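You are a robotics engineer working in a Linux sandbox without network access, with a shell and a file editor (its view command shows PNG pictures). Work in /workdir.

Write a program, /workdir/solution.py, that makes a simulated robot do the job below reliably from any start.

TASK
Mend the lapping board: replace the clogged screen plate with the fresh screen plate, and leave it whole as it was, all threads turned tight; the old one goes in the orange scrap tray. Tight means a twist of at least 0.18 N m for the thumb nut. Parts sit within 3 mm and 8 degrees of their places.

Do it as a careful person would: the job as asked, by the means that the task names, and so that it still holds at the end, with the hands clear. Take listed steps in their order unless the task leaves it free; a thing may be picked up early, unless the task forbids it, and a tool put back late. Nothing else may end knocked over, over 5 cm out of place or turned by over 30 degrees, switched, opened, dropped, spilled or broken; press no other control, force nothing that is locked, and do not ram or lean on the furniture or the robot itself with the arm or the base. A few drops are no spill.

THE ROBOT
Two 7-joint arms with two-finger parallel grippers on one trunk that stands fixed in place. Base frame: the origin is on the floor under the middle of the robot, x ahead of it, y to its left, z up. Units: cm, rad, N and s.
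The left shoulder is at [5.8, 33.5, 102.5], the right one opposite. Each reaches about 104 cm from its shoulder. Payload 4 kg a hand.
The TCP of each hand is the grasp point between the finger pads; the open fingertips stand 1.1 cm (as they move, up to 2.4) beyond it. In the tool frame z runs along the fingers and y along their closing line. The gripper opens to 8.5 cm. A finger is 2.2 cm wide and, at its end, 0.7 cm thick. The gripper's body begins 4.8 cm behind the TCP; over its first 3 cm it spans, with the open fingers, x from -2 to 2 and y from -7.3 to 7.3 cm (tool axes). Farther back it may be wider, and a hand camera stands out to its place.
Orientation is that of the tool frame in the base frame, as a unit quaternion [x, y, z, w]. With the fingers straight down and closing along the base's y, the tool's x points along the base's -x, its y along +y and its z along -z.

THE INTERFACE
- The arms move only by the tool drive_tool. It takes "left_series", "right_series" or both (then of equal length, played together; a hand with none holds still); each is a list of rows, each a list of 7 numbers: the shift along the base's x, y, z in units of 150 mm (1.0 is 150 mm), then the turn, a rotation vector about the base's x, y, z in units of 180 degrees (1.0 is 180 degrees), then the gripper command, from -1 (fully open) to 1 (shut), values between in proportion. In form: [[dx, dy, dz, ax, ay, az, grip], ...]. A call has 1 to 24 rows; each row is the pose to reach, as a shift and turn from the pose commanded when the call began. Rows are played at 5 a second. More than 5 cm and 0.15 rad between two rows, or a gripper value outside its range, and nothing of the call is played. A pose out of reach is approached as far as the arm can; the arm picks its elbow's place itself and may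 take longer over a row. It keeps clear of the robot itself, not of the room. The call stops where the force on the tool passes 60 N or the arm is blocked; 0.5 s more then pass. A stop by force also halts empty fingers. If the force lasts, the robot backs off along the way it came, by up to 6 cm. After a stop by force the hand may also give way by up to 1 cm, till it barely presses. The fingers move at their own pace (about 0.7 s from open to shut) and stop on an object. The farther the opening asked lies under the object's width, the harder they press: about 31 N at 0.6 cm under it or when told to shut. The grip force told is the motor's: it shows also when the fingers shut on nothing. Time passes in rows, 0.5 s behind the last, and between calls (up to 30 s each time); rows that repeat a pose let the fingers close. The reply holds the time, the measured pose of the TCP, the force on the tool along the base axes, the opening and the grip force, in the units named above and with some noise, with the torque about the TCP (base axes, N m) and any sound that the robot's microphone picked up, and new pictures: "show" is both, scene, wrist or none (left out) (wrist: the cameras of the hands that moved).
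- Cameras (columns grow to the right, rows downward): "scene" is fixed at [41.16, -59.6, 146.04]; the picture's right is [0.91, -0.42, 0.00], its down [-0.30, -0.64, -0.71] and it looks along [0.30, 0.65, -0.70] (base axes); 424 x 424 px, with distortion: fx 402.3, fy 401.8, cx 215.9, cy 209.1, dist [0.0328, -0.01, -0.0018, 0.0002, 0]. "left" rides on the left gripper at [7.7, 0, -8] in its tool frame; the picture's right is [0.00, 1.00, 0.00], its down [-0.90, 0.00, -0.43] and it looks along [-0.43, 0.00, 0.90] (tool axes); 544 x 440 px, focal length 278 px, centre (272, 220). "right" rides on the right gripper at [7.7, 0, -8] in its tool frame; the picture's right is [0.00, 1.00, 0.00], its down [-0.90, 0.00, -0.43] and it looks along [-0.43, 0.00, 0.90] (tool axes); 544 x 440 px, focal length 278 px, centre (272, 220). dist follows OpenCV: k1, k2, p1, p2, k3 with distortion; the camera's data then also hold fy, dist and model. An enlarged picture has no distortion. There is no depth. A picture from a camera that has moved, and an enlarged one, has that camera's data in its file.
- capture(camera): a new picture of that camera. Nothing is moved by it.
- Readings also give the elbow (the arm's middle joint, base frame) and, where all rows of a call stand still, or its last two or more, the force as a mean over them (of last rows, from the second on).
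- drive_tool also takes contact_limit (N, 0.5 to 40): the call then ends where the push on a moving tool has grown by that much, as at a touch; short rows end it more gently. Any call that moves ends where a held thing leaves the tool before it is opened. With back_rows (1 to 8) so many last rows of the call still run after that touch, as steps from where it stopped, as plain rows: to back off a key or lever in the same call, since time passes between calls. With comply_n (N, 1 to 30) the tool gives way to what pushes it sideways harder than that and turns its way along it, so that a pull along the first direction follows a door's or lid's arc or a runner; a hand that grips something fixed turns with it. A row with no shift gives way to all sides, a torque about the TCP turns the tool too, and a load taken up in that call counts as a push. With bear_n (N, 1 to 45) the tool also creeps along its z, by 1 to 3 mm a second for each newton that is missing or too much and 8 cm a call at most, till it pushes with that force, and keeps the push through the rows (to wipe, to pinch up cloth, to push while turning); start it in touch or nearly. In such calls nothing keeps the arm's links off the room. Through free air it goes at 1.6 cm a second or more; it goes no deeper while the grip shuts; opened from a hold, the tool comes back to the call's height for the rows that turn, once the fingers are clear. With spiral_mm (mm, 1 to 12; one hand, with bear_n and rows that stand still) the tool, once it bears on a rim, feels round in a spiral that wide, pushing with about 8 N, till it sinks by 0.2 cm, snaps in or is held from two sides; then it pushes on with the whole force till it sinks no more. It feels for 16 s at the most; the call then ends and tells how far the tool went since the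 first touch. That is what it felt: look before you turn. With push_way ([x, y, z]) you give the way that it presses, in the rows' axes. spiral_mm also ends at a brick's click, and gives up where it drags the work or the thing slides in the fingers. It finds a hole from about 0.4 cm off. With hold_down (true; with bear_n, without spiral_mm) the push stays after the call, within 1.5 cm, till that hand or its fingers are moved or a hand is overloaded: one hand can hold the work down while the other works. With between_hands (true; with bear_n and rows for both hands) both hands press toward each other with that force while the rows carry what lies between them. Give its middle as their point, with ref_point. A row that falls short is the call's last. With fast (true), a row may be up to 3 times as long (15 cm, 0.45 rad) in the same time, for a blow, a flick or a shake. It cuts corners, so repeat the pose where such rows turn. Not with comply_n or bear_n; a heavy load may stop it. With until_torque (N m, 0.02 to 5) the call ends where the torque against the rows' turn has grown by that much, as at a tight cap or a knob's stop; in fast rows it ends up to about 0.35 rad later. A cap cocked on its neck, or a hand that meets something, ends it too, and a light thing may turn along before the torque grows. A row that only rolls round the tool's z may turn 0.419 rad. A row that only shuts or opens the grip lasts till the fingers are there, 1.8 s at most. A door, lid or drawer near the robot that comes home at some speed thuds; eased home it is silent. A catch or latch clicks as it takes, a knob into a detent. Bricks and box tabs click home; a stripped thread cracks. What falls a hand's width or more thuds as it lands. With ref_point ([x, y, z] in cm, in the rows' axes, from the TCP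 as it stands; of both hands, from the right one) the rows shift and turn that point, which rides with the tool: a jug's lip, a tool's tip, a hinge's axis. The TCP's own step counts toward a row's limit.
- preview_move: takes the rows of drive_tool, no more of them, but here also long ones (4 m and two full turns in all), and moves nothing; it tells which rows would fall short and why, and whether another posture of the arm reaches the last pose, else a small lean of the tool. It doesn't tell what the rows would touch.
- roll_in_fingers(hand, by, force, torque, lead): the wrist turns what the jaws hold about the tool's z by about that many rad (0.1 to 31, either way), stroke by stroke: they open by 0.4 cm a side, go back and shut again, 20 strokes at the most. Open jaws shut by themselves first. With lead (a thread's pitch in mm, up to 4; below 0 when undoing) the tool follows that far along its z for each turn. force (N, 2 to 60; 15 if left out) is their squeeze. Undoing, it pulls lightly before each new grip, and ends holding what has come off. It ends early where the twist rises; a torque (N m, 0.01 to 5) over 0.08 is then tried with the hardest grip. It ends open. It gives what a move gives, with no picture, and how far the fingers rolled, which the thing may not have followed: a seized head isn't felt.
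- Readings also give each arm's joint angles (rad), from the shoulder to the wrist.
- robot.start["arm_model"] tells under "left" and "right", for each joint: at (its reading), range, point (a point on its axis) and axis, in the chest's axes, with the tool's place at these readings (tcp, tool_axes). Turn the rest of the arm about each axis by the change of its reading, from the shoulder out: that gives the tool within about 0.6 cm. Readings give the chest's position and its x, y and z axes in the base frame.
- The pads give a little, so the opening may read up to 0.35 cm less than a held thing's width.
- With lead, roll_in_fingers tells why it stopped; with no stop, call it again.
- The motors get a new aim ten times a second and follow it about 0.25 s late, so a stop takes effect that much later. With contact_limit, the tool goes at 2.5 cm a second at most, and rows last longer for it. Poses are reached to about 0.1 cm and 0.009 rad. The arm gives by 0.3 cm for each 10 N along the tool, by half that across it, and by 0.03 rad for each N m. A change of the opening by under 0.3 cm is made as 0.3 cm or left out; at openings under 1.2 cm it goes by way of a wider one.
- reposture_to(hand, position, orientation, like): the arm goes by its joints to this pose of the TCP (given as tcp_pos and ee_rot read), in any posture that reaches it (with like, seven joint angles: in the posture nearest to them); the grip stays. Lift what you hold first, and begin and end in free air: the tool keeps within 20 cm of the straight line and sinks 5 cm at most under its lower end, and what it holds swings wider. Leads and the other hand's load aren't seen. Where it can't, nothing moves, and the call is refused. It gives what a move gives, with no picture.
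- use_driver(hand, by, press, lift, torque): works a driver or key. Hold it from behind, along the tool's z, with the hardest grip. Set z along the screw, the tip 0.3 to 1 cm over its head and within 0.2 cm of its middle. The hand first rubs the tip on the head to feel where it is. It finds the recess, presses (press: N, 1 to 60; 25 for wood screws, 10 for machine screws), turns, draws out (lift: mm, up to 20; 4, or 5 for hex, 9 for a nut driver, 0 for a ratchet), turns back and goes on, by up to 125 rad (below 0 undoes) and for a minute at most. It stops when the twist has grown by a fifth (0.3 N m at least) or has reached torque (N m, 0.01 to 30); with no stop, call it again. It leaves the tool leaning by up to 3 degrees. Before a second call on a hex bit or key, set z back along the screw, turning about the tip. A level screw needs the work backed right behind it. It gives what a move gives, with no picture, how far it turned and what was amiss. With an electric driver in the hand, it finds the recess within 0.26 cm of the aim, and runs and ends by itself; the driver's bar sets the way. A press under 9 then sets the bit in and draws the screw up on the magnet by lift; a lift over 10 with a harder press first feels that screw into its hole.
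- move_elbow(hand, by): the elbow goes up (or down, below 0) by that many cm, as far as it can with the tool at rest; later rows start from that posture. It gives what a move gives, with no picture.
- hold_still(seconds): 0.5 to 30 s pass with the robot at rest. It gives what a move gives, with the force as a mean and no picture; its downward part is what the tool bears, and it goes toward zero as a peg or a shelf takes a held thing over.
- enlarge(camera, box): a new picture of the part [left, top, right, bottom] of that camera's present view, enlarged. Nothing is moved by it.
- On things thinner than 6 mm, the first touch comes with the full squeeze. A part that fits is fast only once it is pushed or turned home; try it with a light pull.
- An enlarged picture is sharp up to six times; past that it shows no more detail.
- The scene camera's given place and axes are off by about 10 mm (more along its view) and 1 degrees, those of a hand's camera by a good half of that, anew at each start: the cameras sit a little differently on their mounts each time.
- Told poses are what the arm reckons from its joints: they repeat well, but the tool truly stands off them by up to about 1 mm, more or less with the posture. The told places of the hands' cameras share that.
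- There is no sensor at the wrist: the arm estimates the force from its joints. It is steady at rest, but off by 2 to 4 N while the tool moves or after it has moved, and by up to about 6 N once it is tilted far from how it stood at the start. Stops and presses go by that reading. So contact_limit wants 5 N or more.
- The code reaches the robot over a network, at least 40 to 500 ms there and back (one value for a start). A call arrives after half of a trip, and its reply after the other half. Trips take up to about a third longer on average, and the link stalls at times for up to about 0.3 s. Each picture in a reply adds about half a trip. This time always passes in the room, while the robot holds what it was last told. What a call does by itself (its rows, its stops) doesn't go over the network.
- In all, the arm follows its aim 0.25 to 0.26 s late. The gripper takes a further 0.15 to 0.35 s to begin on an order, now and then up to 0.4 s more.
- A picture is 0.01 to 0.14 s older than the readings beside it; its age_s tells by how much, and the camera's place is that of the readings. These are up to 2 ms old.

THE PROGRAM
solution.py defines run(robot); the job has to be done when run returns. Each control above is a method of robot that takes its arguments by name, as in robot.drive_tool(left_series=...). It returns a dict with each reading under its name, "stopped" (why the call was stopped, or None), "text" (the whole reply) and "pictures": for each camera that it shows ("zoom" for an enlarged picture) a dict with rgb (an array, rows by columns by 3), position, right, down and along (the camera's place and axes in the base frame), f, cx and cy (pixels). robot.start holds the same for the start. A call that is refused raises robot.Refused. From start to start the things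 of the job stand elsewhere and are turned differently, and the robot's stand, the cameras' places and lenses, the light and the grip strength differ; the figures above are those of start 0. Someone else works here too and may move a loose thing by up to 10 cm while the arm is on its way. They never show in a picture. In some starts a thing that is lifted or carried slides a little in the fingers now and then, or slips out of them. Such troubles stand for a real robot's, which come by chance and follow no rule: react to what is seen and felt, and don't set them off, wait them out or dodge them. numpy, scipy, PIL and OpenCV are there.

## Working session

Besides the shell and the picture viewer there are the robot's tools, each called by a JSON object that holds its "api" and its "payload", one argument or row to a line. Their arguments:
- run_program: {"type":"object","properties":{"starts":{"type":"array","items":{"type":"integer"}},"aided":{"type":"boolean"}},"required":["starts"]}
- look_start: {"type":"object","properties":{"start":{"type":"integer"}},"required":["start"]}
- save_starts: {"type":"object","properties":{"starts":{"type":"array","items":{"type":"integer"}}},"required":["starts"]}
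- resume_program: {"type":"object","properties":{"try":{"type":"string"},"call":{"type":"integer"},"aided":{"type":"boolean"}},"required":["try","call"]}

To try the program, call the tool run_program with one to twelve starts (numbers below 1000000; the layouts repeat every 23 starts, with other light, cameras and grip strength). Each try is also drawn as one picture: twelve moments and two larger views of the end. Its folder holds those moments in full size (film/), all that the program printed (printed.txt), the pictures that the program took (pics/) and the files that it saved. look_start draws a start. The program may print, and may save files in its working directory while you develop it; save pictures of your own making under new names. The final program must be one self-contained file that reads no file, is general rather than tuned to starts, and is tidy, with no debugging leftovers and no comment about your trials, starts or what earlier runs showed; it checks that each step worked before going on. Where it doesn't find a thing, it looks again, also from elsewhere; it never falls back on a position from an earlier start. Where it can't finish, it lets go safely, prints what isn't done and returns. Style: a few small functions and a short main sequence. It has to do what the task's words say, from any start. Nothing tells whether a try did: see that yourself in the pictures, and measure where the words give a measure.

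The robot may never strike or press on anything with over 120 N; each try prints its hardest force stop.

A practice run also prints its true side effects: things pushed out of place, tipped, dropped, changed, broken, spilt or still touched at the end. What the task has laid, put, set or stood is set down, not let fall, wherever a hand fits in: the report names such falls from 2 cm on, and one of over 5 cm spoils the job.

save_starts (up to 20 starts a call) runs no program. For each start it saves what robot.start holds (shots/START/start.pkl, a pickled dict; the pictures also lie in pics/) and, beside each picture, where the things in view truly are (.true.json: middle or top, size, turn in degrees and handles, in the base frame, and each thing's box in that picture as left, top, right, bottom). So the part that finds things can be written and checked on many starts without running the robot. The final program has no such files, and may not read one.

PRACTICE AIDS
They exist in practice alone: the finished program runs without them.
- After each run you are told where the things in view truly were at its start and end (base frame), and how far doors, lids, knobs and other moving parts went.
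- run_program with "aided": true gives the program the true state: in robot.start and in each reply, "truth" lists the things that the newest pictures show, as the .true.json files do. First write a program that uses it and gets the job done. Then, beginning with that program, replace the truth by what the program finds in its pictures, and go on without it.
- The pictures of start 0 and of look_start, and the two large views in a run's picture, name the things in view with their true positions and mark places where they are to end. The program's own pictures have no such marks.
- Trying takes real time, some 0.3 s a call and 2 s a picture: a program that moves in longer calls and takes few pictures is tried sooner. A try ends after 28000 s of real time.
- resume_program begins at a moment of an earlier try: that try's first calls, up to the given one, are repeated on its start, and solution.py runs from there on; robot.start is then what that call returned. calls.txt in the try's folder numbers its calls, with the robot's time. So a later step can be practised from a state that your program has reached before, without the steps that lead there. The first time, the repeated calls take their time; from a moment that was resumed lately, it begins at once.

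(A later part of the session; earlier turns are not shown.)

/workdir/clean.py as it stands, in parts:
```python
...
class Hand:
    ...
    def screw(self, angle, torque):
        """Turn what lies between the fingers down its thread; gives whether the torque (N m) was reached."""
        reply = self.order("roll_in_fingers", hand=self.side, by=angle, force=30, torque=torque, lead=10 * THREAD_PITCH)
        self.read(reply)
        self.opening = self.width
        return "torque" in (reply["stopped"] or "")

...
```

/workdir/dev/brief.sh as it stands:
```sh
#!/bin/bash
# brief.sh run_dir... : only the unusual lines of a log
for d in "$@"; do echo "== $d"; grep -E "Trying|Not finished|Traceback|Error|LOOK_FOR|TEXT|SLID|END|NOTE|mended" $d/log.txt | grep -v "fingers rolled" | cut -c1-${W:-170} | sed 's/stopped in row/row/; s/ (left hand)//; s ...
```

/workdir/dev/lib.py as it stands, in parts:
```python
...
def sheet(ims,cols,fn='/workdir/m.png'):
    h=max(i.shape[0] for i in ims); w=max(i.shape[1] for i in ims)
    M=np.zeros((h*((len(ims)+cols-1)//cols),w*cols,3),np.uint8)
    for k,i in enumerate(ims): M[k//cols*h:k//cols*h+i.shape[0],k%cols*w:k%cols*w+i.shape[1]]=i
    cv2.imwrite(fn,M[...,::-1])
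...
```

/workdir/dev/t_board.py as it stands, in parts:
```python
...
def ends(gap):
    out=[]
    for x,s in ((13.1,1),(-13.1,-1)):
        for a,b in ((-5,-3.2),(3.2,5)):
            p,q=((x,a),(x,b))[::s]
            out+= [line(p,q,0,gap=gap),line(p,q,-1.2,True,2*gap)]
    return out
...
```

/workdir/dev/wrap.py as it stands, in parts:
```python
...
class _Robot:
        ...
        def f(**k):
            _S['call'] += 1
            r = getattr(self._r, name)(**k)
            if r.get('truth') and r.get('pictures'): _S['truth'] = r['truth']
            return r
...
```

{"api": "run_program", "payload": {
  "starts": [184,185,186,187,188,189,190,191,192,193,194,195]
}}

```text
start 184: the program ran to its end; ended at 1183 s after 513 calls; force stops 0; side effects: none; picture: runs/032_start184/film.png
truly, at the start (base frame, cm): lapping board middle [65.9, 7.6, 77.5], turned -106.0 degrees; fresh screen plate middle [71.6, 25.6, 75.6], turned -18.0 degrees; guide fence middle [65.9, 7.6, 78.0], turned -106.0 degrees; screen clamp middle [68.7, 17.2, 77.6], turned -106.0 degrees; nylon collar middle [68.7, 17.2, 79.4], turned -106.0 degrees; screen clamp middle [63.1, -2.0, 77.6], turned -106.0 degrees; nylon collar middle [63.1, -2.0, 79.4], turned -106.0 degrees; thumb nut middle [68.7, 17.2, 80.5], turned -106.0 degrees; thumb nut middle [63.1, -2.0, 80.5], turned -106.0 degrees; clogged screen plate middle [65.9, 7.6, 76.6], turned -106.0 degrees; orange scrap tray top [72.6, -21.3, 74.4], turned 62.0 degrees; plate rest middle [71.6, 25.6, 74.6], turned -108.0 degrees
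truly, at the end (base frame, cm): lapping board middle [65.9, 7.6, 77.5], turned -106.0 degrees; fresh screen plate middle [65.9, 7.6, 76.6], turned -106.0 degrees; guide fence middle [66.0, 7.5, 78.0], turned -106.0 degrees; screen clamp middle [68.7, 17.2, 77.6], turned -106.0 degrees; nylon collar middle [68.8, 17.2, 79.4], turned -107.0 degrees; screen clamp middle [63.2, -2.1, 77.6], turned -106.0 degrees; nylon collar middle [63.2, -2.1, 79.4], turned -105.0 degrees; thumb nut middle [68.7, 17.2, 80.5], turned 37.0 degrees; thumb nut middle [63.1, -2.0, 80.5], turned 28.0 degrees; clogged screen plate middle [72.5, -21.3, 74.8], turned 151.0 degrees; orange scrap tray top [72.7, -21.3, 74.4], turned 62.0 degrees; wax band pattern middle [64.9, -48.7, 76.3], turned -90.0 degrees; wax signet pattern middle [69.5, -48.7, 76.4], turned -90.0 degrees; pattern block middle [69.5, -55.0, 74.8], turned -90.0 degrees; wax bezel pattern middle [74.1, -48.7, 76.6], turned -90.0 degrees; wax bezel pattern middle [74.1, -52.9, 76.6], turned -90.0 degrees

start 185: the program ran to its end; ended at 1315 s after 588 calls; force stops 0; side effects: none; picture: runs/032_start185/film.png
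truly, at the start (base frame, cm): lapping board middle [67.9, 8.7, 77.5], turned -84.0 degrees; fresh screen plate middle [68.7, 27.4, 75.6], turned 3.0 degrees; guide fence middle [67.9, 8.7, 78.0], turned -84.0 degrees; screen clamp middle [66.9, 18.6, 77.6], turned -84.0 degrees; nylon collar middle [66.9, 18.6, 79.4], turned -84.0 degrees; screen clamp middle [68.9, -1.3, 77.6], turned -84.0 degrees; nylon collar middle [68.9, -1.3, 79.4], turned -84.0 degrees; thumb nut middle [66.9, 18.6, 80.5], turned -84.0 degrees; thumb nut middle [68.9, -1.3, 80.5], turned -84.0 degrees; clogged screen plate middle [67.9, 8.7, 76.6], turned -84.0 degrees; orange scrap tray top [74.5, -25.0, 74.4], turned -90.0 degrees; plate rest middle [68.7, 27.4, 74.6], turned -87.0 degrees; scrap tray middle [74.5, -25.0, 75.4], turned -90.0 degrees; wax band pattern middle [69.9, -43.7, 76.3], turned -90.0 degrees; wax signet pattern middle [74.5, -43.7, 76.4], turned -90.0 degrees; wax band pattern middle [69.9, -47.9, 76.3], turned -90.0 degrees
truly, at the end (base frame, cm): lapping board middle [67.7, 8.6, 77.5], turned -85.0 degrees; fresh screen plate middle [67.7, 8.6, 76.6], turned -85.0 degrees; guide fence middle [67.7, 8.5, 78.0], turned -85.0 degrees; screen clamp middle [66.9, 18.6, 77.6], turned -85.0 degrees; nylon collar middle [66.9, 18.6, 79.4], turned -104.0 degrees; screen clamp middle [68.5, -1.4, 77.6], turned 95.0 degrees; nylon collar middle [68.4, -1.4, 79.4], turned -92.0 degrees; thumb nut middle [66.9, 18.6, 80.5], turned 48.0 degrees; thumb nut middle [68.5, -1.4, 80.5], turned -33.0 degrees; clogged screen plate middle [74.3, -25.1, 74.8], turned -180.0 degrees; orange scrap tray top [74.5, -25.0, 74.4], turned -90.0 degrees; wax band pattern middle [69.9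, -43.7, 76.3], turned -90.0 degrees; wax band pattern middle [69.9, -47.9, 76.3], turned -90.0 degrees; wax band pattern middle [69.9, -52.1, 76.3], turned -90.0 degrees; plate rest middle [68.8, 27.5, 74.6], turned -87.0 degrees; wax signet pattern middle [74.5, -43.7, 76.4], turned -90.0 degrees

start 186: the program ran to its end; ended at 1323 s after 524 calls; force stops 0; side effects: none; picture: runs/032_start186/film.png
truly, at the start (base frame, cm): lapping board middle [72.3, 12.7, 77.5], turned -108.0 degrees; fresh screen plate middle [78.9, 39.0, 75.6], turned -18.0 degrees; guide fence middle [72.3, 12.7, 78.0], turned -108.0 degrees; screen clamp middle [75.4, 22.2, 77.6], turned -108.0 degrees; nylon collar middle [75.4, 22.2, 79.4], turned -108.0 degrees; screen clamp middle [69.1, 3.2, 77.6], turned -108.0 degrees; nylon collar middle [69.1, 3.2, 79.4], turned -108.0 degrees; thumb nut middle [75.4, 22.2, 80.5], turned -108.0 degrees; thumb nut middle [69.1, 3.2, 80.5], turned -108.0 degrees; clogged screen plate middle [72.3, 12.7, 76.6], turned -108.0 degrees; orange scrap tray top [69.5, -15.0, 74.4], turned -90.0 degrees; scrap tray middle [69.5, -15.0, 75.4], turned -90.0 degrees; wax band pattern middle [64.9, -33.7, 76.3], turned -90.0 degrees; wax band pattern middle [64.9, -37.9, 76.3], turned -90.0 degrees; wax signet pattern middle [69.5, -33.7, 76.4], turned -90.0 degrees
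truly, at the end (base frame, cm): lapping board middle [72.3, 12.7, 77.5], turned -108.0 degrees; fresh screen plate middle [72.3, 12.8, 76.6], turned 72.0 degrees; guide fence middle [72.2, 12.8, 78.0], turned -108.0 degrees; screen clamp middle [75.5, 22.3, 77.6], turned -108.0 degrees; nylon collar middle [75.5, 22.2, 79.4], turned -132.0 degrees; screen clamp middle [69.1, 3.2, 77.6], turned 72.0 degrees; nylon collar middle [69.1, 3.3, 79.4], turned -109.0 degrees; thumb nut middle [75.4, 22.2, 80.5], turned 29.0 degrees; thumb nut middle [69.1, 3.2, 80.5], turned 35.0 degrees; clogged screen plate middle [69.5, -15.1, 74.8], turned -180.0 degrees; orange scrap tray top [69.6, -15.0, 74.4], turned -90.0 degrees; wax band pattern middle [64.9, -33.7, 76.3], turned -90.0 degrees; wax signet pattern middle [69.5, -33.7, 76.4], turned -90.0 degrees; pattern block middle [69.5, -40.0, 74.8], turned -90.0 degrees; wax bezel pattern middle [74.1, -37.9, 76.6], turned -90.0 degrees; wax bezel pattern middle [74.1, -33.7, 76.6], turned -90.0 degrees

start 187: the program ran to its end; ended at 1207 s after 529 calls; force stops 0; side effects: none; picture: runs/032_start187/film.png
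truly, at the start (base frame, cm): lapping board middle [67.7, 7.5, 77.5], turned -102.0 degrees; fresh screen plate middle [71.5, 34.3, 75.6], turned -12.0 degrees; guide fence middle [67.7, 7.5, 78.0], turned -102.0 degrees; screen clamp middle [69.8, 17.2, 77.6], turned -102.0 degrees; nylon collar middle [69.8, 17.2, 79.4], turned -102.0 degrees; screen clamp middle [65.6, -2.3, 77.6], turned -102.0 degrees; nylon collar middle [65.6, -2.3, 79.4], turned -102.0 degrees; thumb nut middle [69.8, 17.2, 80.5], turned -102.0 degrees; thumb nut middle [65.6, -2.3, 80.5], turned -102.0 degrees; clogged screen plate middle [67.7, 7.5, 76.6], turned -102.0 degrees; orange scrap tray top [69.5, -20.0, 74.4], turned -90.0 degrees; scrap tray middle [69.5, -20.0, 75.4], turned -90.0 degrees; wax band pattern middle [64.9, -38.7, 76.3], turned -90.0 degrees
truly, at the end (base frame, cm): lapping board middle [67.7, 7.5, 77.5], turned -102.0 degrees; fresh screen plate middle [67.8, 7.5, 76.6], turned -102.0 degrees; guide fence middle [67.7, 7.5, 78.0], turned -102.0 degrees; screen clamp middle [69.8, 17.3, 77.6], turned -103.0 degrees; nylon collar middle [69.8, 17.3, 79.4], turned -95.0 degrees; screen clamp middle [65.6, -2.4, 77.6], turned -102.0 degrees; nylon collar middle [65.6, -2.3, 79.4], turned -95.0 degrees; thumb nut middle [69.8, 17.2, 80.5], turned 38.0 degrees; thumb nut middle [65.6, -2.3, 80.5], turned 36.0 degrees; clogged screen plate middle [69.5, -20.0, 74.8], turned 180.0 degrees; orange scrap tray top [69.5, -20.0, 74.4], turned -90.0 degrees; wax band pattern middle [64.9, -42.9, 76.3], turned -90.0 degrees; wax band pattern middle [64.9, -38.7, 76.3], turned -90.0 degrees; wax band pattern middle [64.9, -47.1, 76.3], turned -90.0 degrees; wax band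 pattern middle [64.9, -51.3, 76.3], turned -90.0 degrees; wax signet pattern middle [69.5, -42.9, 76.4], turned -90.0 degrees

start 188: the program ran to its end; ended at 1359 s after 574 calls; force stops 0; side effects: none; picture: runs/032_start188/film.png
truly, at the start (base frame, cm): lapping board middle [73.1, 12.6, 77.5], turned -91.0 degrees; fresh screen plate middle [65.9, 30.4, 75.6], turned 3.0 degrees; guide fence middle [73.1, 12.6, 78.0], turned -91.0 degrees; screen clamp middle [73.4, 22.6, 77.6], turned -91.0 degrees; nylon collar middle [73.4, 22.6, 79.4], turned -91.0 degrees; screen clamp middle [72.8, 2.6, 77.6], turned -91.0 degrees; nylon collar middle [72.8, 2.6, 79.4], turned -91.0 degrees; thumb nut middle [73.4, 22.6, 80.5], turned -91.0 degrees; thumb nut middle [72.8, 2.6, 80.5], turned -91.0 degrees; clogged screen plate middle [73.1, 12.6, 76.6], turned -91.0 degrees; orange scrap tray top [69.5, -20.0, 74.4], turned -90.0 degrees; plate rest middle [65.9, 30.4, 74.6], turned -87.0 degrees; scrap tray middle [69.5, -20.0, 75.4], turned -90.0 degrees
truly, at the end (base frame, cm): lapping board middle [71.0, 12.6, 77.5], turned -101.0 degrees; fresh screen plate middle [71.1, 12.6, 76.6], turned 79.0 degrees; guide fence middle [71.0, 12.6, 78.0], turned -101.0 degrees; screen clamp middle [73.0, 22.5, 77.6], turned -101.0 degrees; nylon collar middle [73.0, 22.4, 79.4], turned -93.0 degrees; screen clamp middle [69.1, 2.7, 77.6], turned -101.0 degrees; nylon collar middle [69.1, 2.8, 79.4], turned -93.0 degrees; thumb nut middle [73.0, 22.4, 80.5], turned -8.0 degrees; thumb nut middle [69.1, 2.8, 80.5], turned 40.0 degrees; clogged screen plate middle [69.1, -20.1, 74.8], turned 0.0 degrees; orange scrap tray top [69.5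, -20.0, 74.4], turned -90.0 degrees; wax band pattern middle [64.9, -42.9, 76.3], turned -90.0 degrees; wax band pattern middle [64.9, -38.7, 76.3], turned -90.0 degrees; wax band pattern middle [64.9, -47.1, 76.3], turned -90.0 degrees; wax band pattern middle [64.9, -51.3, 76.3], turned -90.0 degrees; wax signet pattern middle [69.5, -42.9, 76.4], turned -90.0 degrees

start 189: the program ran to its end; ended at 1289 s after 555 calls; force stops 0; side effects: none; picture: runs/032_start189/film.png
truly, at the start (base frame, cm): lapping board middle [67.8, -2.3, 77.5], turned -95.0 degrees; fresh screen plate middle [68.4, 24.8, 75.6], turned -5.0 degrees; guide fence middle [67.8, -2.3, 78.0], turned -95.0 degrees; screen clamp middle [68.8, 7.7, 77.6], turned -95.0 degrees; nylon collar middle [68.8, 7.7, 79.4], turned -95.0 degrees; screen clamp middle [66.9, -12.2, 77.6], turned -95.0 degrees; nylon collar middle [66.9, -12.2, 79.4], turned -95.0 degrees; thumb nut middle [68.8, 7.7, 80.5], turned -95.0 degrees; thumb nut middle [66.9, -12.2, 80.5], turned -95.0 degrees; clogged screen plate middle [67.8, -2.3, 76.6], turned -95.0 degrees; orange scrap tray top [69.5, -30.0, 74.4], turned -90.0 degrees; scrap tray middle [69.5, -30.0, 75.4], turned -90.0 degrees; wax band pattern middle [64.9, -48.7, 76.3], turned -90.0 degrees; wax signet pattern middle [69.5, -48.7, 76.4], turned -90.0 degrees; wax band pattern middle [64.9, -52.9, 76.3], turned -90.0 degrees; wax signet pattern middle [69.5, -52.9, 76.4], turned -90.0 degrees
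truly, at the end (base frame, cm): lapping board middle [67.8, -2.3, 77.5], turned -95.0 degrees; fresh screen plate middle [67.9, -2.3, 76.6], turned -95.0 degrees; guide fence middle [67.7, -2.3, 78.0], turned -96.0 degrees; screen clamp middle [68.8, 7.7, 77.6], turned -95.0 degrees; nylon collar middle [68.8, 7.7, 79.4], turned -24.0 degrees; screen clamp middle [66.9, -12.3, 77.6], turned -95.0 degrees; nylon collar middle [66.9, -12.2, 79.4], turned -94.0 degrees; thumb nut middle [68.8, 7.7, 80.5], turned 61.0 degrees; thumb nut middle [66.9, -12.2, 80.5], turned 46.0 degrees; clogged screen plate middle [69.5, -30.1, 74.8], turned -1.0 degrees; orange scrap tray top [69.5, -30.0, 74.4], turned -90.0 degrees; wax signet pattern middle [69.5, -48.7, 76.4], turned -90.0 degrees; scrap tray middle [69.5, -30.0, 75.4], turned -90.0 degrees; pattern block middle [69.5, -55.0, 74.8], turned -90.0 degrees; wax bezel pattern middle [74.1, -48.7, 76.6], turned -90.0 degrees; plate rest middle [68.4, 24.9, 74.6], turned -95.0 degrees

start 190: the program ran to its end; ended at 1119 s after 519 calls; force stops 0; side effects: none; picture: runs/032_start190/film.png
truly, at the start (base frame, cm): lapping board middle [62.1, 8.2, 77.5], turned -103.0 degrees; fresh screen plate middle [66.4, 34.9, 75.6], turned -13.0 degrees; guide fence middle [62.1, 8.2, 78.0], turned -103.0 degrees; screen clamp middle [64.4, 17.9, 77.6], turned -103.0 degrees; nylon collar middle [64.4, 17.9, 79.4], turned -103.0 degrees; screen clamp middle [59.7, -1.6, 77.6], turned -103.0 degrees; nylon collar middle [59.7, -1.6, 79.4], turned -103.0 degrees; thumb nut middle [64.4, 17.9, 80.5], turned -103.0 degrees; thumb nut middle [59.7, -1.6, 80.5], turned -103.0 degrees; clogged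 screen plate middle [62.1, 8.2, 76.6], turned -103.0 degrees; orange scrap tray top [69.5, -15.0, 74.4], turned -90.0 degrees; wax band pattern middle [64.9, -33.7, 76.3], turned -90.0 degrees; wax band pattern middle [64.9, -37.9, 76.3], turned -90.0 degrees; wax signet pattern middle [69.5, -33.7, 76.4], turned -90.0 degrees; scrap tray middle [69.5, -15.0, 75.4], turned -90.0 degrees; wax signet pattern middle [69.5, -37.9, 76.4], turned -90.0 degrees
truly, at the end (base frame, cm): lapping board middle [62.1, 8.2, 77.5], turned -104.0 degrees; fresh screen plate middle [62.1, 8.2, 76.6], turned -103.0 degrees; guide fence middle [62.1, 8.2, 78.0], turned -104.0 degrees; screen clamp middle [64.4, 18.0, 77.6], turned -104.0 degrees; nylon collar middle [64.4, 17.9, 79.4], turned -142.0 degrees; screen clamp middle [59.8, -1.6, 77.6], turned -104.0 degrees; nylon collar middle [59.8, -1.6, 79.4], turned -97.0 degrees; thumb nut middle [64.4, 17.9, 80.5], turned 34.0 degrees; thumb nut middle [59.8, -1.5, 80.5], turned 29.0 degrees; clogged screen plate middle [69.5, -15.2, 74.8], turned -180.0 degrees; orange scrap tray top [69.5, -15.0, 74.4], turned -90.0 degrees; wax signet pattern middle [69.5, -42.1, 76.4], turned -90.0 degrees; plate rest middle [66.5, 35.0, 74.6], turned -103.0 degrees; wax signet pattern middle [69.5, -37.9, 76.4], turned -90.0 degrees; wax signet pattern middle [69.5, -33.7, 76.4], turned -90.0 degrees; pattern block middle [69.5, -40.0, 74.8], turned -90.0 degrees

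start 191: the program ran to its end; ended at 1263 s after 494 calls; force stops 0; side effects: none; picture: runs/032_start191/film.png
truly, at the start (base frame, cm): lapping board middle [68.0, 19.8, 77.5], turned -100.0 degrees; fresh screen plate middle [75.8, 38.0, 75.6], turned -10.0 degrees; guide fence middle [68.0, 19.8, 78.0], turned -100.0 degrees; screen clamp middle [69.8, 29.6, 77.6], turned -100.0 degrees; nylon collar middle [69.8, 29.6, 79.4], turned -100.0 degrees; screen clamp middle [66.3, 9.9, 77.6], turned -100.0 degrees; nylon collar middle [66.3, 9.9, 79.4], turned -100.0 degrees; thumb nut middle [69.8, 29.6, 80.5], turned -100.0 degrees; thumb nut middle [66.3, 9.9, 80.5], turned -100.0 degrees; clogged screen plate middle [68.0, 19.8, 76.6], turned -100.0 degrees; orange scrap tray top [73.2, -9.1, 74.4], turned 83.0 degrees; scrap tray middle [73.2, -9.1, 75.4], turned 83.0 degrees
truly, at the end (base frame, cm): lapping board middle [68.1, 19.8, 77.5], turned -100.0 degrees; fresh screen plate middle [68.1, 19.8, 76.6], turned -100.0 degrees; guide fence middle [68.0, 19.7, 78.0], turned -100.0 degrees; screen clamp middle [69.8, 29.7, 77.6], turned -100.0 degrees; nylon collar middle [69.8, 29.7, 79.4], turned -95.0 degrees; screen clamp middle [66.3, 9.9, 77.6], turned -100.0 degrees; nylon collar middle [66.3, 9.9, 79.4], turned -99.0 degrees; thumb nut middle [69.8, 29.6, 80.5], turned -51.0 degrees; thumb nut middle [66.3, 9.9, 80.5], turned -2.0 degrees; clogged screen plate middle [73.2, -9.0, 74.8], turned -9.0 degrees; orange scrap tray top [73.3, -9.2, 74.4], turned 83.0 degrees; pattern block middle [69.5, -45.0, 74.8], turned -90.0 degrees; plate rest middle [75.8, 38.2, 74.6], turned -100.0 degrees

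start 192: the program ran to its end; ended at 1264 s after 512 calls; force stops 0; side effects: none; picture: runs/032_start192/film.png
truly, at the start (base frame, cm): lapping board middle [58.8, 6.4, 77.5], turned -94.0 degrees; fresh screen plate middle [63.9, 25.3, 75.6], turned -3.0 degrees; guide fence middle [58.8, 6.4, 78.0], turned -94.0 degrees; screen clamp middle [59.5, 16.4, 77.6], turned -94.0 degrees; nylon collar middle [59.5, 16.4, 79.4], turned -94.0 degrees; screen clamp middle [58.1, -3.6, 77.6], turned -94.0 degrees; nylon collar middle [58.1, -3.6, 79.4], turned -94.0 degrees; thumb nut middle [59.5, 16.4, 80.5], turned -94.0 degrees; thumb nut middle [58.1, -3.6, 80.5], turned -94.0 degrees; clogged screen plate middle [58.8, 6.4, 76.6], turned -94.0 degrees; orange scrap tray top [69.5, -20.0, 74.4], turned -90.0 degrees; plate rest middle [63.9, 25.3, 74.6], turned -93.0 degrees; scrap tray middle [69.5, -20.0, 75.4], turned -90.0 degrees; wax band pattern middle [64.9, -38.7, 76.3], turned -90.0 degrees
truly, at the end (base frame, cm): lapping board middle [58.8, 6.4, 77.5], turned -94.0 degrees; fresh screen plate middle [58.8, 6.3, 76.6], turned -94.0 degrees; guide fence middle [58.8, 6.3, 78.0], turned -94.0 degrees; screen clamp middle [59.5, 16.4, 77.6], turned -94.0 degrees; nylon collar middle [59.5, 16.3, 79.4], turned -91.0 degrees; screen clamp middle [58.1, -3.7, 77.6], turned -94.0 degrees; nylon collar middle [58.1, -3.6, 79.4], turned -89.0 degrees; thumb nut middle [59.5, 16.4, 80.5], turned -46.0 degrees; thumb nut middle [58.1, -3.6, 80.5], turned 45.0 degrees; clogged screen plate middle [69.4, -20.1, 74.8], turned 180.0 degrees; orange scrap tray top [69.5, -20.0, 74.4], turned -90.0 degrees; wax band pattern middle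 [64.9, -38.7, 76.3], turned -90.0 degrees; wax signet pattern middle [69.5, -42.9, 76.4], turned -90.0 degrees; wax signet pattern middle [69.5, -38.7, 76.4], turned -90.0 degrees; plate rest middle [63.9, 25.4, 74.6], turned -93.0 degrees; pattern block middle [69.5, -45.0, 74.8], turned -90.0 degrees

start 193: the program ran to its end; ended at 1183 s after 518 calls; force stops 0; side effects: none; picture: runs/032_start193/film.png
truly, at the start (base frame, cm): lapping board middle [69.8, -2.7, 77.5], turned -96.0 degrees; fresh screen plate middle [70.7, 24.3, 75.6], turned -6.0 degrees; guide fence middle [69.8, -2.7, 78.0], turned -96.0 degrees; screen clamp middle [70.9, 7.2, 77.6], turned -96.0 degrees; nylon collar middle [70.9, 7.2, 79.4], turned -96.0 degrees; screen clamp middle [68.8, -12.7, 77.6], turned -96.0 degrees; nylon collar middle [68.8, -12.7, 79.4], turned -96.0 degrees; thumb nut middle [70.9, 7.2, 80.5], turned -96.0 degrees; thumb nut middle [68.8, -12.7, 80.5], turned -96.0 degrees; clogged screen plate middle [69.8, -2.7, 76.6], turned -96.0 degrees; orange scrap tray top [69.5, -25.0, 74.4], turned -90.0 degrees; plate rest middle [70.7, 24.3, 74.6], turned -96.0 degrees; scrap tray middle [69.5, -25.0, 75.4], turned -90.0 degrees; wax band pattern middle [64.9, -43.7, 76.3], turned -90.0 degrees; wax signet pattern middle [69.5, -43.7, 76.4], turned -90.0 degrees; wax band pattern middle [64.9, -47.9, 76.3], turned -90.0 degrees
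truly, at the end (base frame, cm): lapping board middle [69.8, -2.7, 77.5], turned -96.0 degrees; fresh screen plate middle [69.9, -2.7, 76.6], turned -96.0 degrees; guide fence middle [69.9, -2.7, 78.0], turned -96.0 degrees; screen clamp middle [68.7, -12.7, 77.6], turned -96.0 degrees; nylon collar middle [68.7, -12.6, 79.4], turned -95.0 degrees; thumb nut middle [70.9, 7.2, 80.5], turned 1.0 degrees; thumb nut middle [68.8, -12.7, 80.5], turned 40.0 degrees; clogged screen plate middle [69.6, -25.1, 74.8], turned -179.0 degrees; orange scrap tray top [69.5, -25.0, 74.4], turned -90.0 degrees; wax band pattern middle [64.9, -43.7, 76.3], turned -90.0 degrees; wax band pattern middle [64.9, -47.9, 76.3], turned -90.0 degrees; wax band pattern middle [64.9, -52.1, 76.3], turned -90.0 degrees; wax band pattern middle [64.9, -56.3, 76.3], turned -90.0 degrees; wax signet pattern middle [69.5, -43.7, 76.4], turned -90.0 degrees; wax signet pattern middle [69.5, -47.9, 76.4], turned -90.0 degrees; wax signet pattern middle [69.5, -52.1, 76.4], turned -90.0 degrees

start 194: the program ran to its end; ended at 1336 s after 553 calls; force stops 0; side effects: none; picture: runs/032_start194/film.png
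truly, at the start (base frame, cm): lapping board middle [69.4, -5.6, 77.5], turned -104.0 degrees; fresh screen plate middle [74.0, 21.0, 75.6], turned -14.0 degrees; guide fence middle [69.4, -5.6, 78.0], turned -104.0 degrees; screen clamp middle [71.8, 4.1, 77.6], turned -104.0 degrees; nylon collar middle [71.8, 4.1, 79.4], turned -104.0 degrees; screen clamp middle [67.0, -15.3, 77.6], turned -104.0 degrees; nylon collar middle [67.0, -15.3, 79.4], turned -104.0 degrees; thumb nut middle [71.8, 4.1, 80.5], turned -104.0 degrees; thumb nut middle [67.0, -15.3, 80.5], turned -104.0 degrees; clogged screen plate middle [69.4, -5.6, 76.6], turned -104.0 degrees; orange scrap tray top [74.5, -30.0, 74.4], turned -90.0 degrees; plate rest middle [74.0, 21.0, 74.6], turned -104.0 degrees
truly, at the end (base frame, cm): lapping board middle [68.4, -5.2, 77.5], turned -99.0 degrees; fresh screen plate middle [68.4, -5.2, 76.6], turned -98.0 degrees; guide fence middle [68.4, -5.2, 78.0], turned -99.0 degrees; screen clamp middle [69.9, 4.8, 77.6], turned -98.0 degrees; nylon collar middle [69.9, 4.7, 79.4], turned -91.0 degrees; screen clamp middle [66.9, -15.1, 77.6], turned -98.0 degrees; nylon collar middle [67.0, -15.1, 79.4], turned -96.0 degrees; thumb nut middle [69.9, 4.7, 80.5], turned -6.0 degrees; thumb nut middle [66.9, -15.1, 80.5], turned 39.0 degrees; clogged screen plate middle [74.5, -30.0, 74.8], turned -180.0 degrees; orange scrap tray top [74.6, -30.0, 74.4], turned -90.0 degrees; wax band pattern middle [69.9, -48.7, 76.3], turned -90.0 degrees; wax signet pattern middle [74.5, -48.7, 76.4], turned -90.0 degrees; scrap tray middle [74.6, -30.0, 75.4], turned -90.0 degrees; pattern block middle [74.5, -55.0, 74.8], turned -90.0 degrees

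start 195: the program ran to its end; ended at 1430 s after 538 calls; force stops 0; side effects: none; picture: runs/032_start195/film.png
truly, at the start (base frame, cm): lapping board middle [66.8, 11.3, 77.5], turned -108.0 degrees; fresh screen plate middle [73.3, 37.6, 75.6], turned -18.0 degrees; guide fence middle [66.8, 11.3, 78.0], turned -108.0 degrees; screen clamp middle [69.9, 20.8, 77.6], turned -108.0 degrees; nylon collar middle [69.9, 20.8, 79.4], turned -108.0 degrees; screen clamp middle [63.7, 1.8, 77.6], turned -108.0 degrees; nylon collar middle [63.7, 1.8, 79.4], turned -108.0 degrees; thumb nut middle [69.9, 20.8, 80.5], turned -108.0 degrees; thumb nut middle [63.7, 1.8, 80.5], turned -108.0 degrees; clogged screen plate middle [66.8, 11.3, 76.6], turned -108.0 degrees; orange scrap tray top [69.5, -20.0, 74.4], turned -90.0 degrees; plate rest middle [73.3, 37.6, 74.6], turned -108.0 degrees; scrap tray middle [69.5, -20.0, 75.4], turned -90.0 degrees; wax band pattern middle [64.9, -38.7, 76.3], turned -90.0 degrees; wax signet pattern middle [69.5, -38.7, 76.4], turned -90.0 degrees; wax band pattern middle [64.9, -42.9, 76.3], turned -90.0 degrees
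truly, at the end (base frame, cm): lapping board middle [66.8, 11.3, 77.5], turned -108.0 degrees; fresh screen plate middle [66.8, 11.3, 76.6], turned -108.0 degrees; guide fence middle [66.8, 11.3, 78.0], turned -108.0 degrees; screen clamp middle [70.0, 20.9, 77.6], turned -108.0 degrees; nylon collar middle [69.9, 20.9, 79.4], turned -109.0 degrees; screen clamp middle [63.7, 1.8, 77.6], turned -108.0 degrees; nylon collar middle [63.7, 1.8, 79.4], turned -132.0 degrees; thumb nut middle [69.9, 20.8, 80.5], turned -20.0 degrees; thumb nut middle [63.7, 1.8, 80.5], turned 32.0 degrees; clogged screen plate middle [69.5, -20.1, 74.8], turned -180.0 degrees; orange scrap tray top [69.5, -20.0, 74.4], turned -90.0 degrees; wax band pattern middle [64.9, -42.9, 76.3], turned -90.0 degrees; wax band pattern middle [64.9, -38.7, 76.3], turned -90.0 degrees; wax band pattern middle [64.9, -47.1, 76.3], turned -90.0 degrees; wax band pattern middle [64.9, -51.3, 76.3], turned -90.0 degrees; wax signet pattern middle [69.5, -42.9, 76.4], turned -90.0 degrees
```

```bash
cd /workdir; W=130 dev/brief.sh runs/032_start* | grep -v -E "END|SLID"; cat dev/catch.py | head -20
```

```text
== runs/032_start184
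 1178.2 c511 The board is mended.
== runs/032_start185
   98.7 c47 LOOK_FOR ['lapping board']
  245.9 c87 Trying again: the thumb nut has left the fingers.
  247.0 c88 LOOK_FOR ['thumb nut']
  766.6 c351 Trying again: the screen clamp has left the fingers.
  768.0 c352 LOOK_FOR ['screen clamp']
 1309.5 c586 The board is mended.
== runs/032_start186
  748.4 c322 Trying again: the guide fence has left the fingers.
  749.8 c323 LOOK_FOR ['guide fence']
 1317.1 c522 The board is mended.
== runs/032_start187
  431.8 c168 Trying again: the guide fence has left the fingers.
  432.9 c169 LOOK_FOR ['guide fence']
 1201.9 c527 The board is mended.
== runs/032_start188
  101.3 c43 LOOK_FOR ['lapping board']
 1068.4 c467 Trying again: the fingers have not got the thumb nut.
 1074.4 c471 Trying again: the thumb nut was not where it was expected.
 1074.4 c471 LOOK_FOR ['thumb nut']
 1352.6 c572 The board is mended.
== runs/032_start189
  771.3 c356 Trying again: the fingers have not got the nylon collar.
  777.2 c360 Trying again: the nylon collar was not where it was expected.
  777.2 c360 LOOK_FOR ['nylon collar']
 1283.4 c553 The board is mended.
== runs/032_start190
 1113.9 c517 The board is mended.
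== runs/032_start191
 1256.2 c492 The board is mended.
== runs/032_start192
 1257.8 c510 The board is mended.
== runs/032_start193
 1177.5 c516 The board is mended.
== runs/032_start194
  101.0 c42 LOOK_FOR ['lapping board']
  568.8 c220 Trying again: the screen clamp has left the fingers.
  570.2 c221 LOOK_FOR ['screen clamp']
 1329.6 c551 The board is mended.
== runs/032_start195
 1092.6 c416 Trying again: the fingers have not got the nylon collar.
 1099.3 c420 Trying again: the nylon collar was not where it was expected.
 1099.3 c420 LOOK_FOR ['nylon collar']
 1423.2 c536 The board is mended.
import glob,re,sys
for f in sorted(glob.glob('runs/0[12]*_start*/log.txt')):
    L=open(f).read().split('\n'); out=[]
    for i,l in enumerate(L):
        m=re.search(r"MOUNT \['(fresh|guide)",l)
        if not m: continue
        stops=[];lean=None;started=False
        for k in L[i+1:]:
            if 'MOUNT' in k or 'PARK' in k or ('LET_GO' in k and started): break
            t=re.search(r"-> (left|right) \[.*?\] \[(.*?)\] w",k)
            if t: lean=t.group(2).split(',')[1]; started=True
            s=re.search(r"stop \w+ \[(.*?)\]",k)
            if s and started: stops.append(float(s.group(1).split(',')[2]))
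        if len([z for z in stops if z>min(stops)+0.7])>0 or (stops and min(stops)>80.5): out.append((m.group(1),lean,stops[:24]))
    if out: print(f.split('/')[1],out)
print(len(glob.glob('runs/0[12]*_start*/log.txt')))
```

View /workdir/runs/032_start193/film.png

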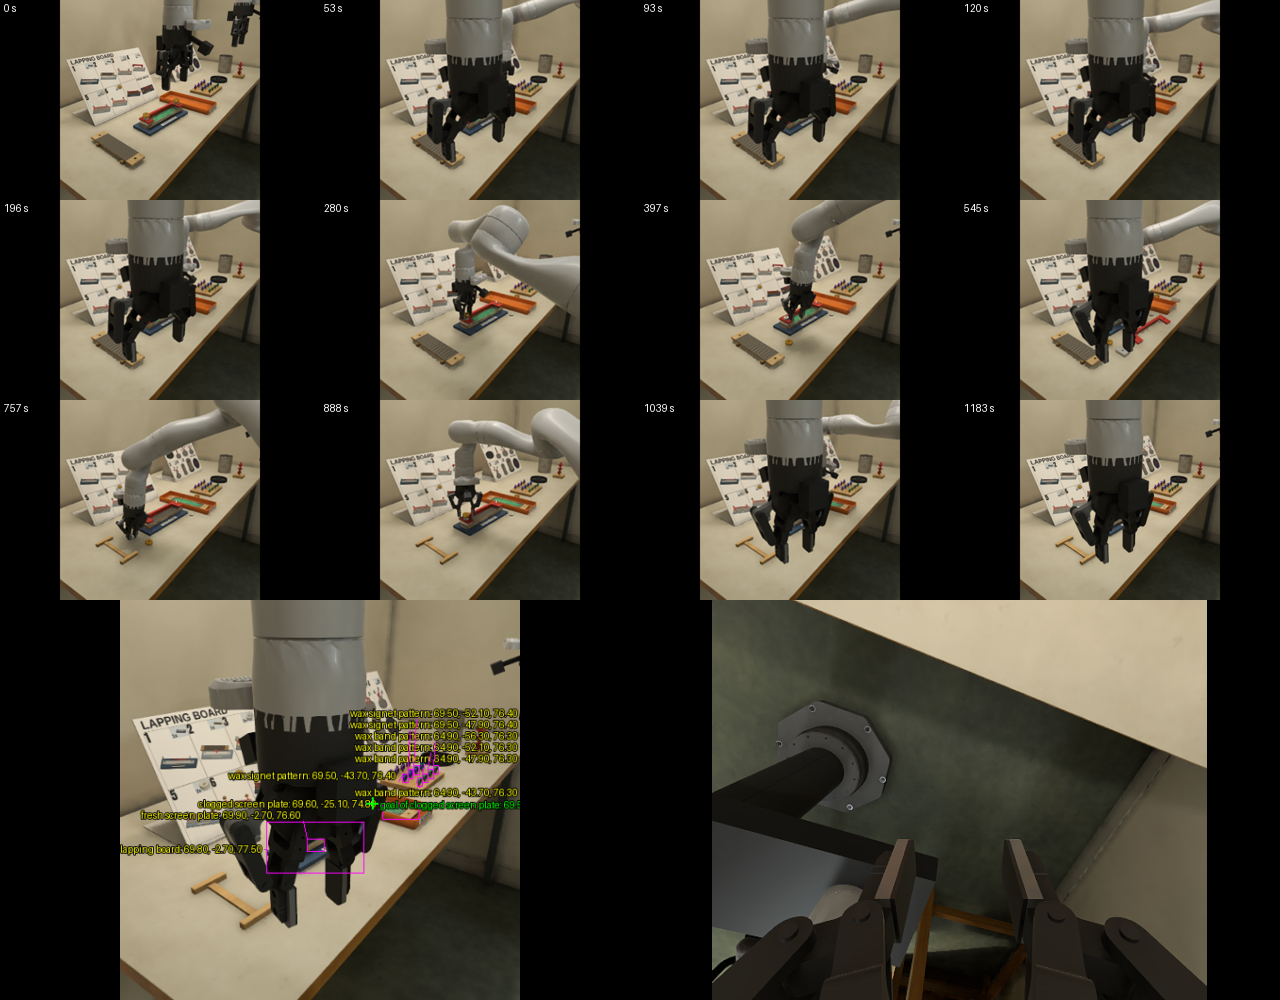

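```bash
cd /workdir && grep -E "fit[0-9]+ (CLAMP|COLLAR|NUT)" runs/032_start193/log.txt | tail -14 | cut -c1-120; ls runs/032_start193/pics | tail -12; cat dev/pics.py; sed -i "s#runs/0\[12\]\*_start\*#runs/03*_start*#g" dev/catch.py; python3 dev/catch.py
```

```text
  805.9 c403   fit100 NUT 0.74 [70.93, 7.22, 81.81] [-5.9, 0.0, 0.0] d=[-0.04, 0.02, 0.51] [0.0, 0.0, 0.0] 
  807.8 c406   fit102 NUT 0.76 [70.91, 7.26, 81.76] [-5.9, 0.0, 0.0] d=[-0.02, 0.01, 0.46] [0.0, 0.0, -0.0] 
  951.5 c425   fit104 NUT 0.74 [70.9, 7.21, 81.2] [-6.0, 0.0, 0.0] d=[-0.04, 0.01, -0.1] [0.0, 0.0, -0.0] 
  959.2 c429   fit105 COLLAR 0.66 [61.6, -15.07, 74.8] [-7.9, 0.0, 0.0] d=[0.02, -0.01, 0.0] [0.0, 0.0, 0.0] 
  970.2 c436   fit106 COLLAR 0.77 [61.49, -15.08, 74.7] [-7.7, -1.9, -0.3] d=[-0.09, -0.04, -0.1] [0.0, -1.7, -0.0] 
  978.7 c443   fit110 COLLAR 0.74 [68.59, -12.68, 83.0] [-6.2, -1.9, 0.0] d=[-0.09, -0.04, -0.1] [-0.0, -1.8, -0.0] 
  988.1 c451   fit112 COLLAR 0.82 [68.71, -12.62, 79.8] [-6.0, 0.0, 0.0] d=[-0.08, 0.07, 0.0] [0.0, 0.0, 0.0] 
  991.1 c453   fit113 NUT 0.78 [69.0, -35.94, 75.5] [-157.7, 0.0, 0.0] d=[0.02, -0.02, 0.0] [0.0, 0.0, -0.0] 
 1002.4 c460   fit114 NUT 0.59 [69.02, -35.95, 75.54] [-157.5, 0.6, 0.2] d=[-0.02, -0.02, 0.04] [0.0, 0.7, -0.0] 
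 1009.8 c465   fit117 COLLAR 0.82 [68.72, -12.61, 79.8] [-6.0, 0.0, 0.0] d=[-0.07, 0.06, 0.0] [0.0, 0.0, -0.0] 
 1011.9 c467   fit118 NUT 0.64 [68.74, -12.63, 83.79] [-156.0, 0.3, 0.0] d=[0.02, -0.01, -0.02] [-0.0, 0.2, 0.0] 
 1019.2 c474   fit120 NUT 0.72 [68.77, -12.65, 81.85] [-6.0, 0.0, 0.0] d=[-0.03, 0.04, 0.55] [0.0, 0.0, -0.0] 
 1020.9 c477   fit122 NUT 0.72 [68.77, -12.66, 81.84] [-6.0, 0.0, 0.0] d=[-0.02, 0.02, 0.54] [0.0, 0.0, 0.0] 
 1154.2 c501   fit124 NUT 0.70 [68.72, -12.67, 81.25] [-6.0, 0.0, 0.0] d=[-0.04, 0.02, -0.05] [0.0, 0.0, -0.0] 
559_left.json
559_left.png
561_left.json
561_left.png
565_right.json
565_right.png
567_right.json
567_right.png
569_zoom.json
569_zoom.png
570_zoom.json
570_zoom.png
# pics.py RUN cols scale n n n ... : sheet of the program's own pictures (by position from the end if negative)
import sys,glob,cv2,numpy as np
run,cols,sc=sys.argv[1],int(sys.argv[2]),float(sys.argv[3]); fs=sorted(glob.glob(f'/workdir/runs/{run}/pics/*.png'),key=lambda f:int(f.split('/')[-1].split('_')[0]))
ims=[]
for a in sys.argv[4:]:
    f=fs[int(a)] if a[0]=='-' else next(f for f in fs if int(f.split('/')[-1].split('_')[0])==int(a))
    im=cv2.resize(cv2.imread(f),(int(544*sc),int(440*sc)),interpolation=cv2.INTER_AREA); cv2.putText(im,f.split('/')[-1][:-4],(3,14),0,.5,(255,0,255),1); ims.append(im)
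ims+=[ims[0]*0]*(-len(ims)%cols)
cv2.imwrite('/workdir/m.png',np.vstack([np.hstack(ims[i:i+cols]) for i in range(0,len(ims),cols)]))
030_start177 [('fresh', ' 11.3', [88.31])]
031_start177 [('fresh', ' 31.2', [82.26, 81.42, 80.99, 78.72])]
032_start186 [('fresh', ' 11.6', [82.29, 78.27]), ('guide', ' 33.9', [82.47])]
032_start189 [('fresh', ' 11.5', [82.98, 78.25, 78.18])]
032_start195 [('fresh', ' 0.1', [80.57, 78.14])]
15
```

```bash
cd /workdir && cat > dev/ends.py <<'E'
# ends.py RUNGLOB : per run, board + nut pictures after each tightening, and the last picture (plate in the tray)
import sys,glob,cv2,numpy as np
rows=[]
for d in sorted(glob.glob(f'/workdir/runs/{sys.argv[1]}')):
    calls=[l.split() for l in open(d+'/calls.txt') if l[0].isdigit()]
    shots=[i for i,c in enumerate(calls) if c[3] in('enlarge','capture')]
    fs=sorted(glob.glob(d+'/pics/*.png'),key=lambda f:int(f.split('/')[-1].split('_')[0]))
    fs=fs[-len(shots):]
    after=sorted({next(k for k,s in enumerate(shots) if s>i) for i,c in enumerate(calls) if c[3]=='roll_in_fingers'})[-2:]
    pick=[after[0]+1,after[1]+1,after[1],len(fs)-1] if len(after)==2 else [len(fs)-k for k in (4,3,2,1)]
    ims=[cv2.resize(cv2.imread(fs[k]),(204,165),interpolation=cv2.INTER_AREA) for k in pick]
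    cv2.putText(ims[0],d.split('start')[-1],(3,16),0,.6,(255,0,255),2); rows.append(np.hstack(ims))
rows+=[rows[0]*0]*(len(rows)%2)
cv2.imwrite('/workdir/m.png',np.vstack([np.hstack(rows[i:i+2]) for i in range(0,len(rows),2)]))
E
python3 dev/ends.py '032_*'
```

```text
(no output)
```

View /workdir/m.png

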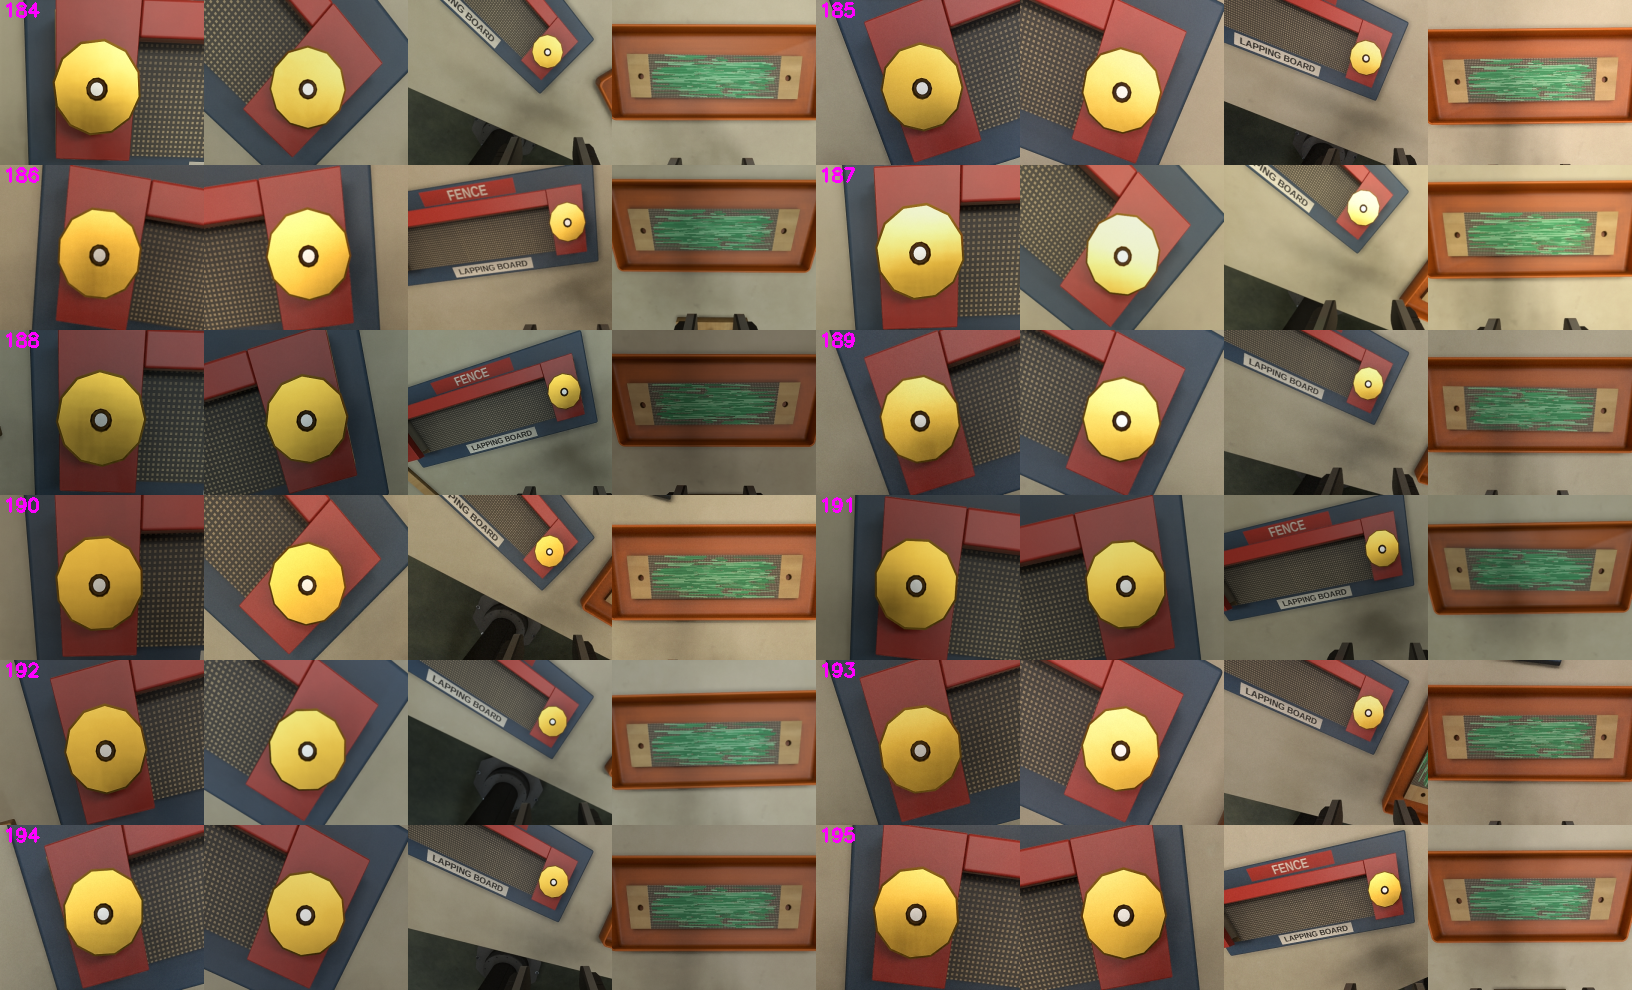

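```bash
cd /workdir && grep -E "fit[0-9]+ (CLAMP|COLLAR) [0-9.]+ \[7[01]\.[0-9]+, 7\.[0-9]+, (78.2|79.8)\]" runs/032_start193/log.txt | cut -c1-90; for s in 184 188; do grep -E "torque|rolled" runs/032_start$s/log.txt | cut -c1-220; done; for d in runs/032_*; do echo $d $(grep -c "stop.*torque" $d/log.txt) $(grep -c roll_in $d/calls.txt); done; cat runs/032_start184/printed.txt
```

```text
  396.9 c136   fit27 COLLAR 0.67 [70.9, 7.21, 79.8] [-6.0, 0.0, 0.0] d=[-0.03, 0.0, 0.0] [
  497.1 c198   fit42 CLAMP 0.76 [70.89, 7.21, 78.2] [-6.2, 0.0, 0.0] d=[0.01, -0.0, 0.0] [
  660.6 c301   fit67 CLAMP 0.76 [70.88, 7.3, 78.2] [-5.5, 0.0, 0.0] d=[-0.05, 0.08, 0.0] [
  722.0 c340   fit79 CLAMP 0.79 [70.84, 7.18, 78.2] [-5.5, 0.0, 0.0] d=[-0.03, 0.09, 0.0] 
  773.3 c377   fit92 COLLAR 0.68 [70.9, 7.24, 79.8] [-5.9, 0.0, 0.0] d=[-0.03, 0.02, 0.0] 
  793.0 c391   fit97 COLLAR 0.67 [70.9, 7.23, 79.8] [-5.9, 0.0, 0.0] d=[-0.04, 0.01, 0.0] 
  923.6 c416    stop left [68.76, 17.15, 82.19] F [-1.3, 0.8, -0.4] w 4.2 the twist at the wrist rose to the torque asked for
  923.6 c416    TEXT ['fingers rolled: 5.428', 'strokes: 4']
  935.5 c417    stop left [68.75, 17.15, 82.19] F [-0.5, 0.4, -0.9] w 4.2 the twist at the wrist rose to the torque asked for
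  935.5 c417    TEXT ['fingers rolled: 0.017', 'strokes: 2']
 1137.9 c491    stop right [63.01, -1.93, 82.16] F [-2.0, -0.9, 1.3] w 4.31 the twist at the wrist rose to the torque asked for
 1137.9 c491    TEXT ['fingers rolled: 11.013', 'strokes: 5']
 1150.3 c492    stop right [63.04, -1.91, 82.17] F [-1.0, -0.2, 2.5] w 4.2 the twist at the wrist rose to the torque asked for
 1150.3 c492    TEXT ['fingers rolled: 0.017', 'strokes: 2']
  997.7 c429    stop left [72.97, 22.42, 82.21] F [-0.3, 2.5, -1.3] w 4.29 the twist at the wrist rose to the torque asked for
  997.7 c429    TEXT ['fingers rolled: 5.637', 'strokes: 4']
 1010.9 c430    stop left [72.95, 22.41, 82.21] F [-0.7, 2.3, 2.1] w 4.22 the twist at the wrist rose to the torque asked for
 1010.9 c430    TEXT ['fingers rolled: 0.017', 'strokes: 2']
 1306.7 c550    stop left [69.01, 2.8, 82.3] F [-0.5, 1.0, 1.8] w 4.26 the twist at the wrist rose to the torque asked for
 1306.7 c550    TEXT ['fingers rolled: 5.637', 'strokes: 4']
 1320.0 c551    stop left [69.05, 2.77, 82.28] F [-0.9, 1.0, 0.5] w 4.29 the twist at the wrist rose to the torque asked for
 1320.0 c551    TEXT ['fingers rolled: 0.367', 'strokes: 2']
runs/032_start184 4 4
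runs/032_start185 4 4
runs/032_start186 4 4
runs/032_start187 4 4
runs/032_start188 4 4
runs/032_start189 4 4
runs/032_start190 4 4
runs/032_start191 4 4
runs/032_start192 4 4
runs/032_start193 4 4
runs/032_start194 4 4
runs/032_start195 4 4
```

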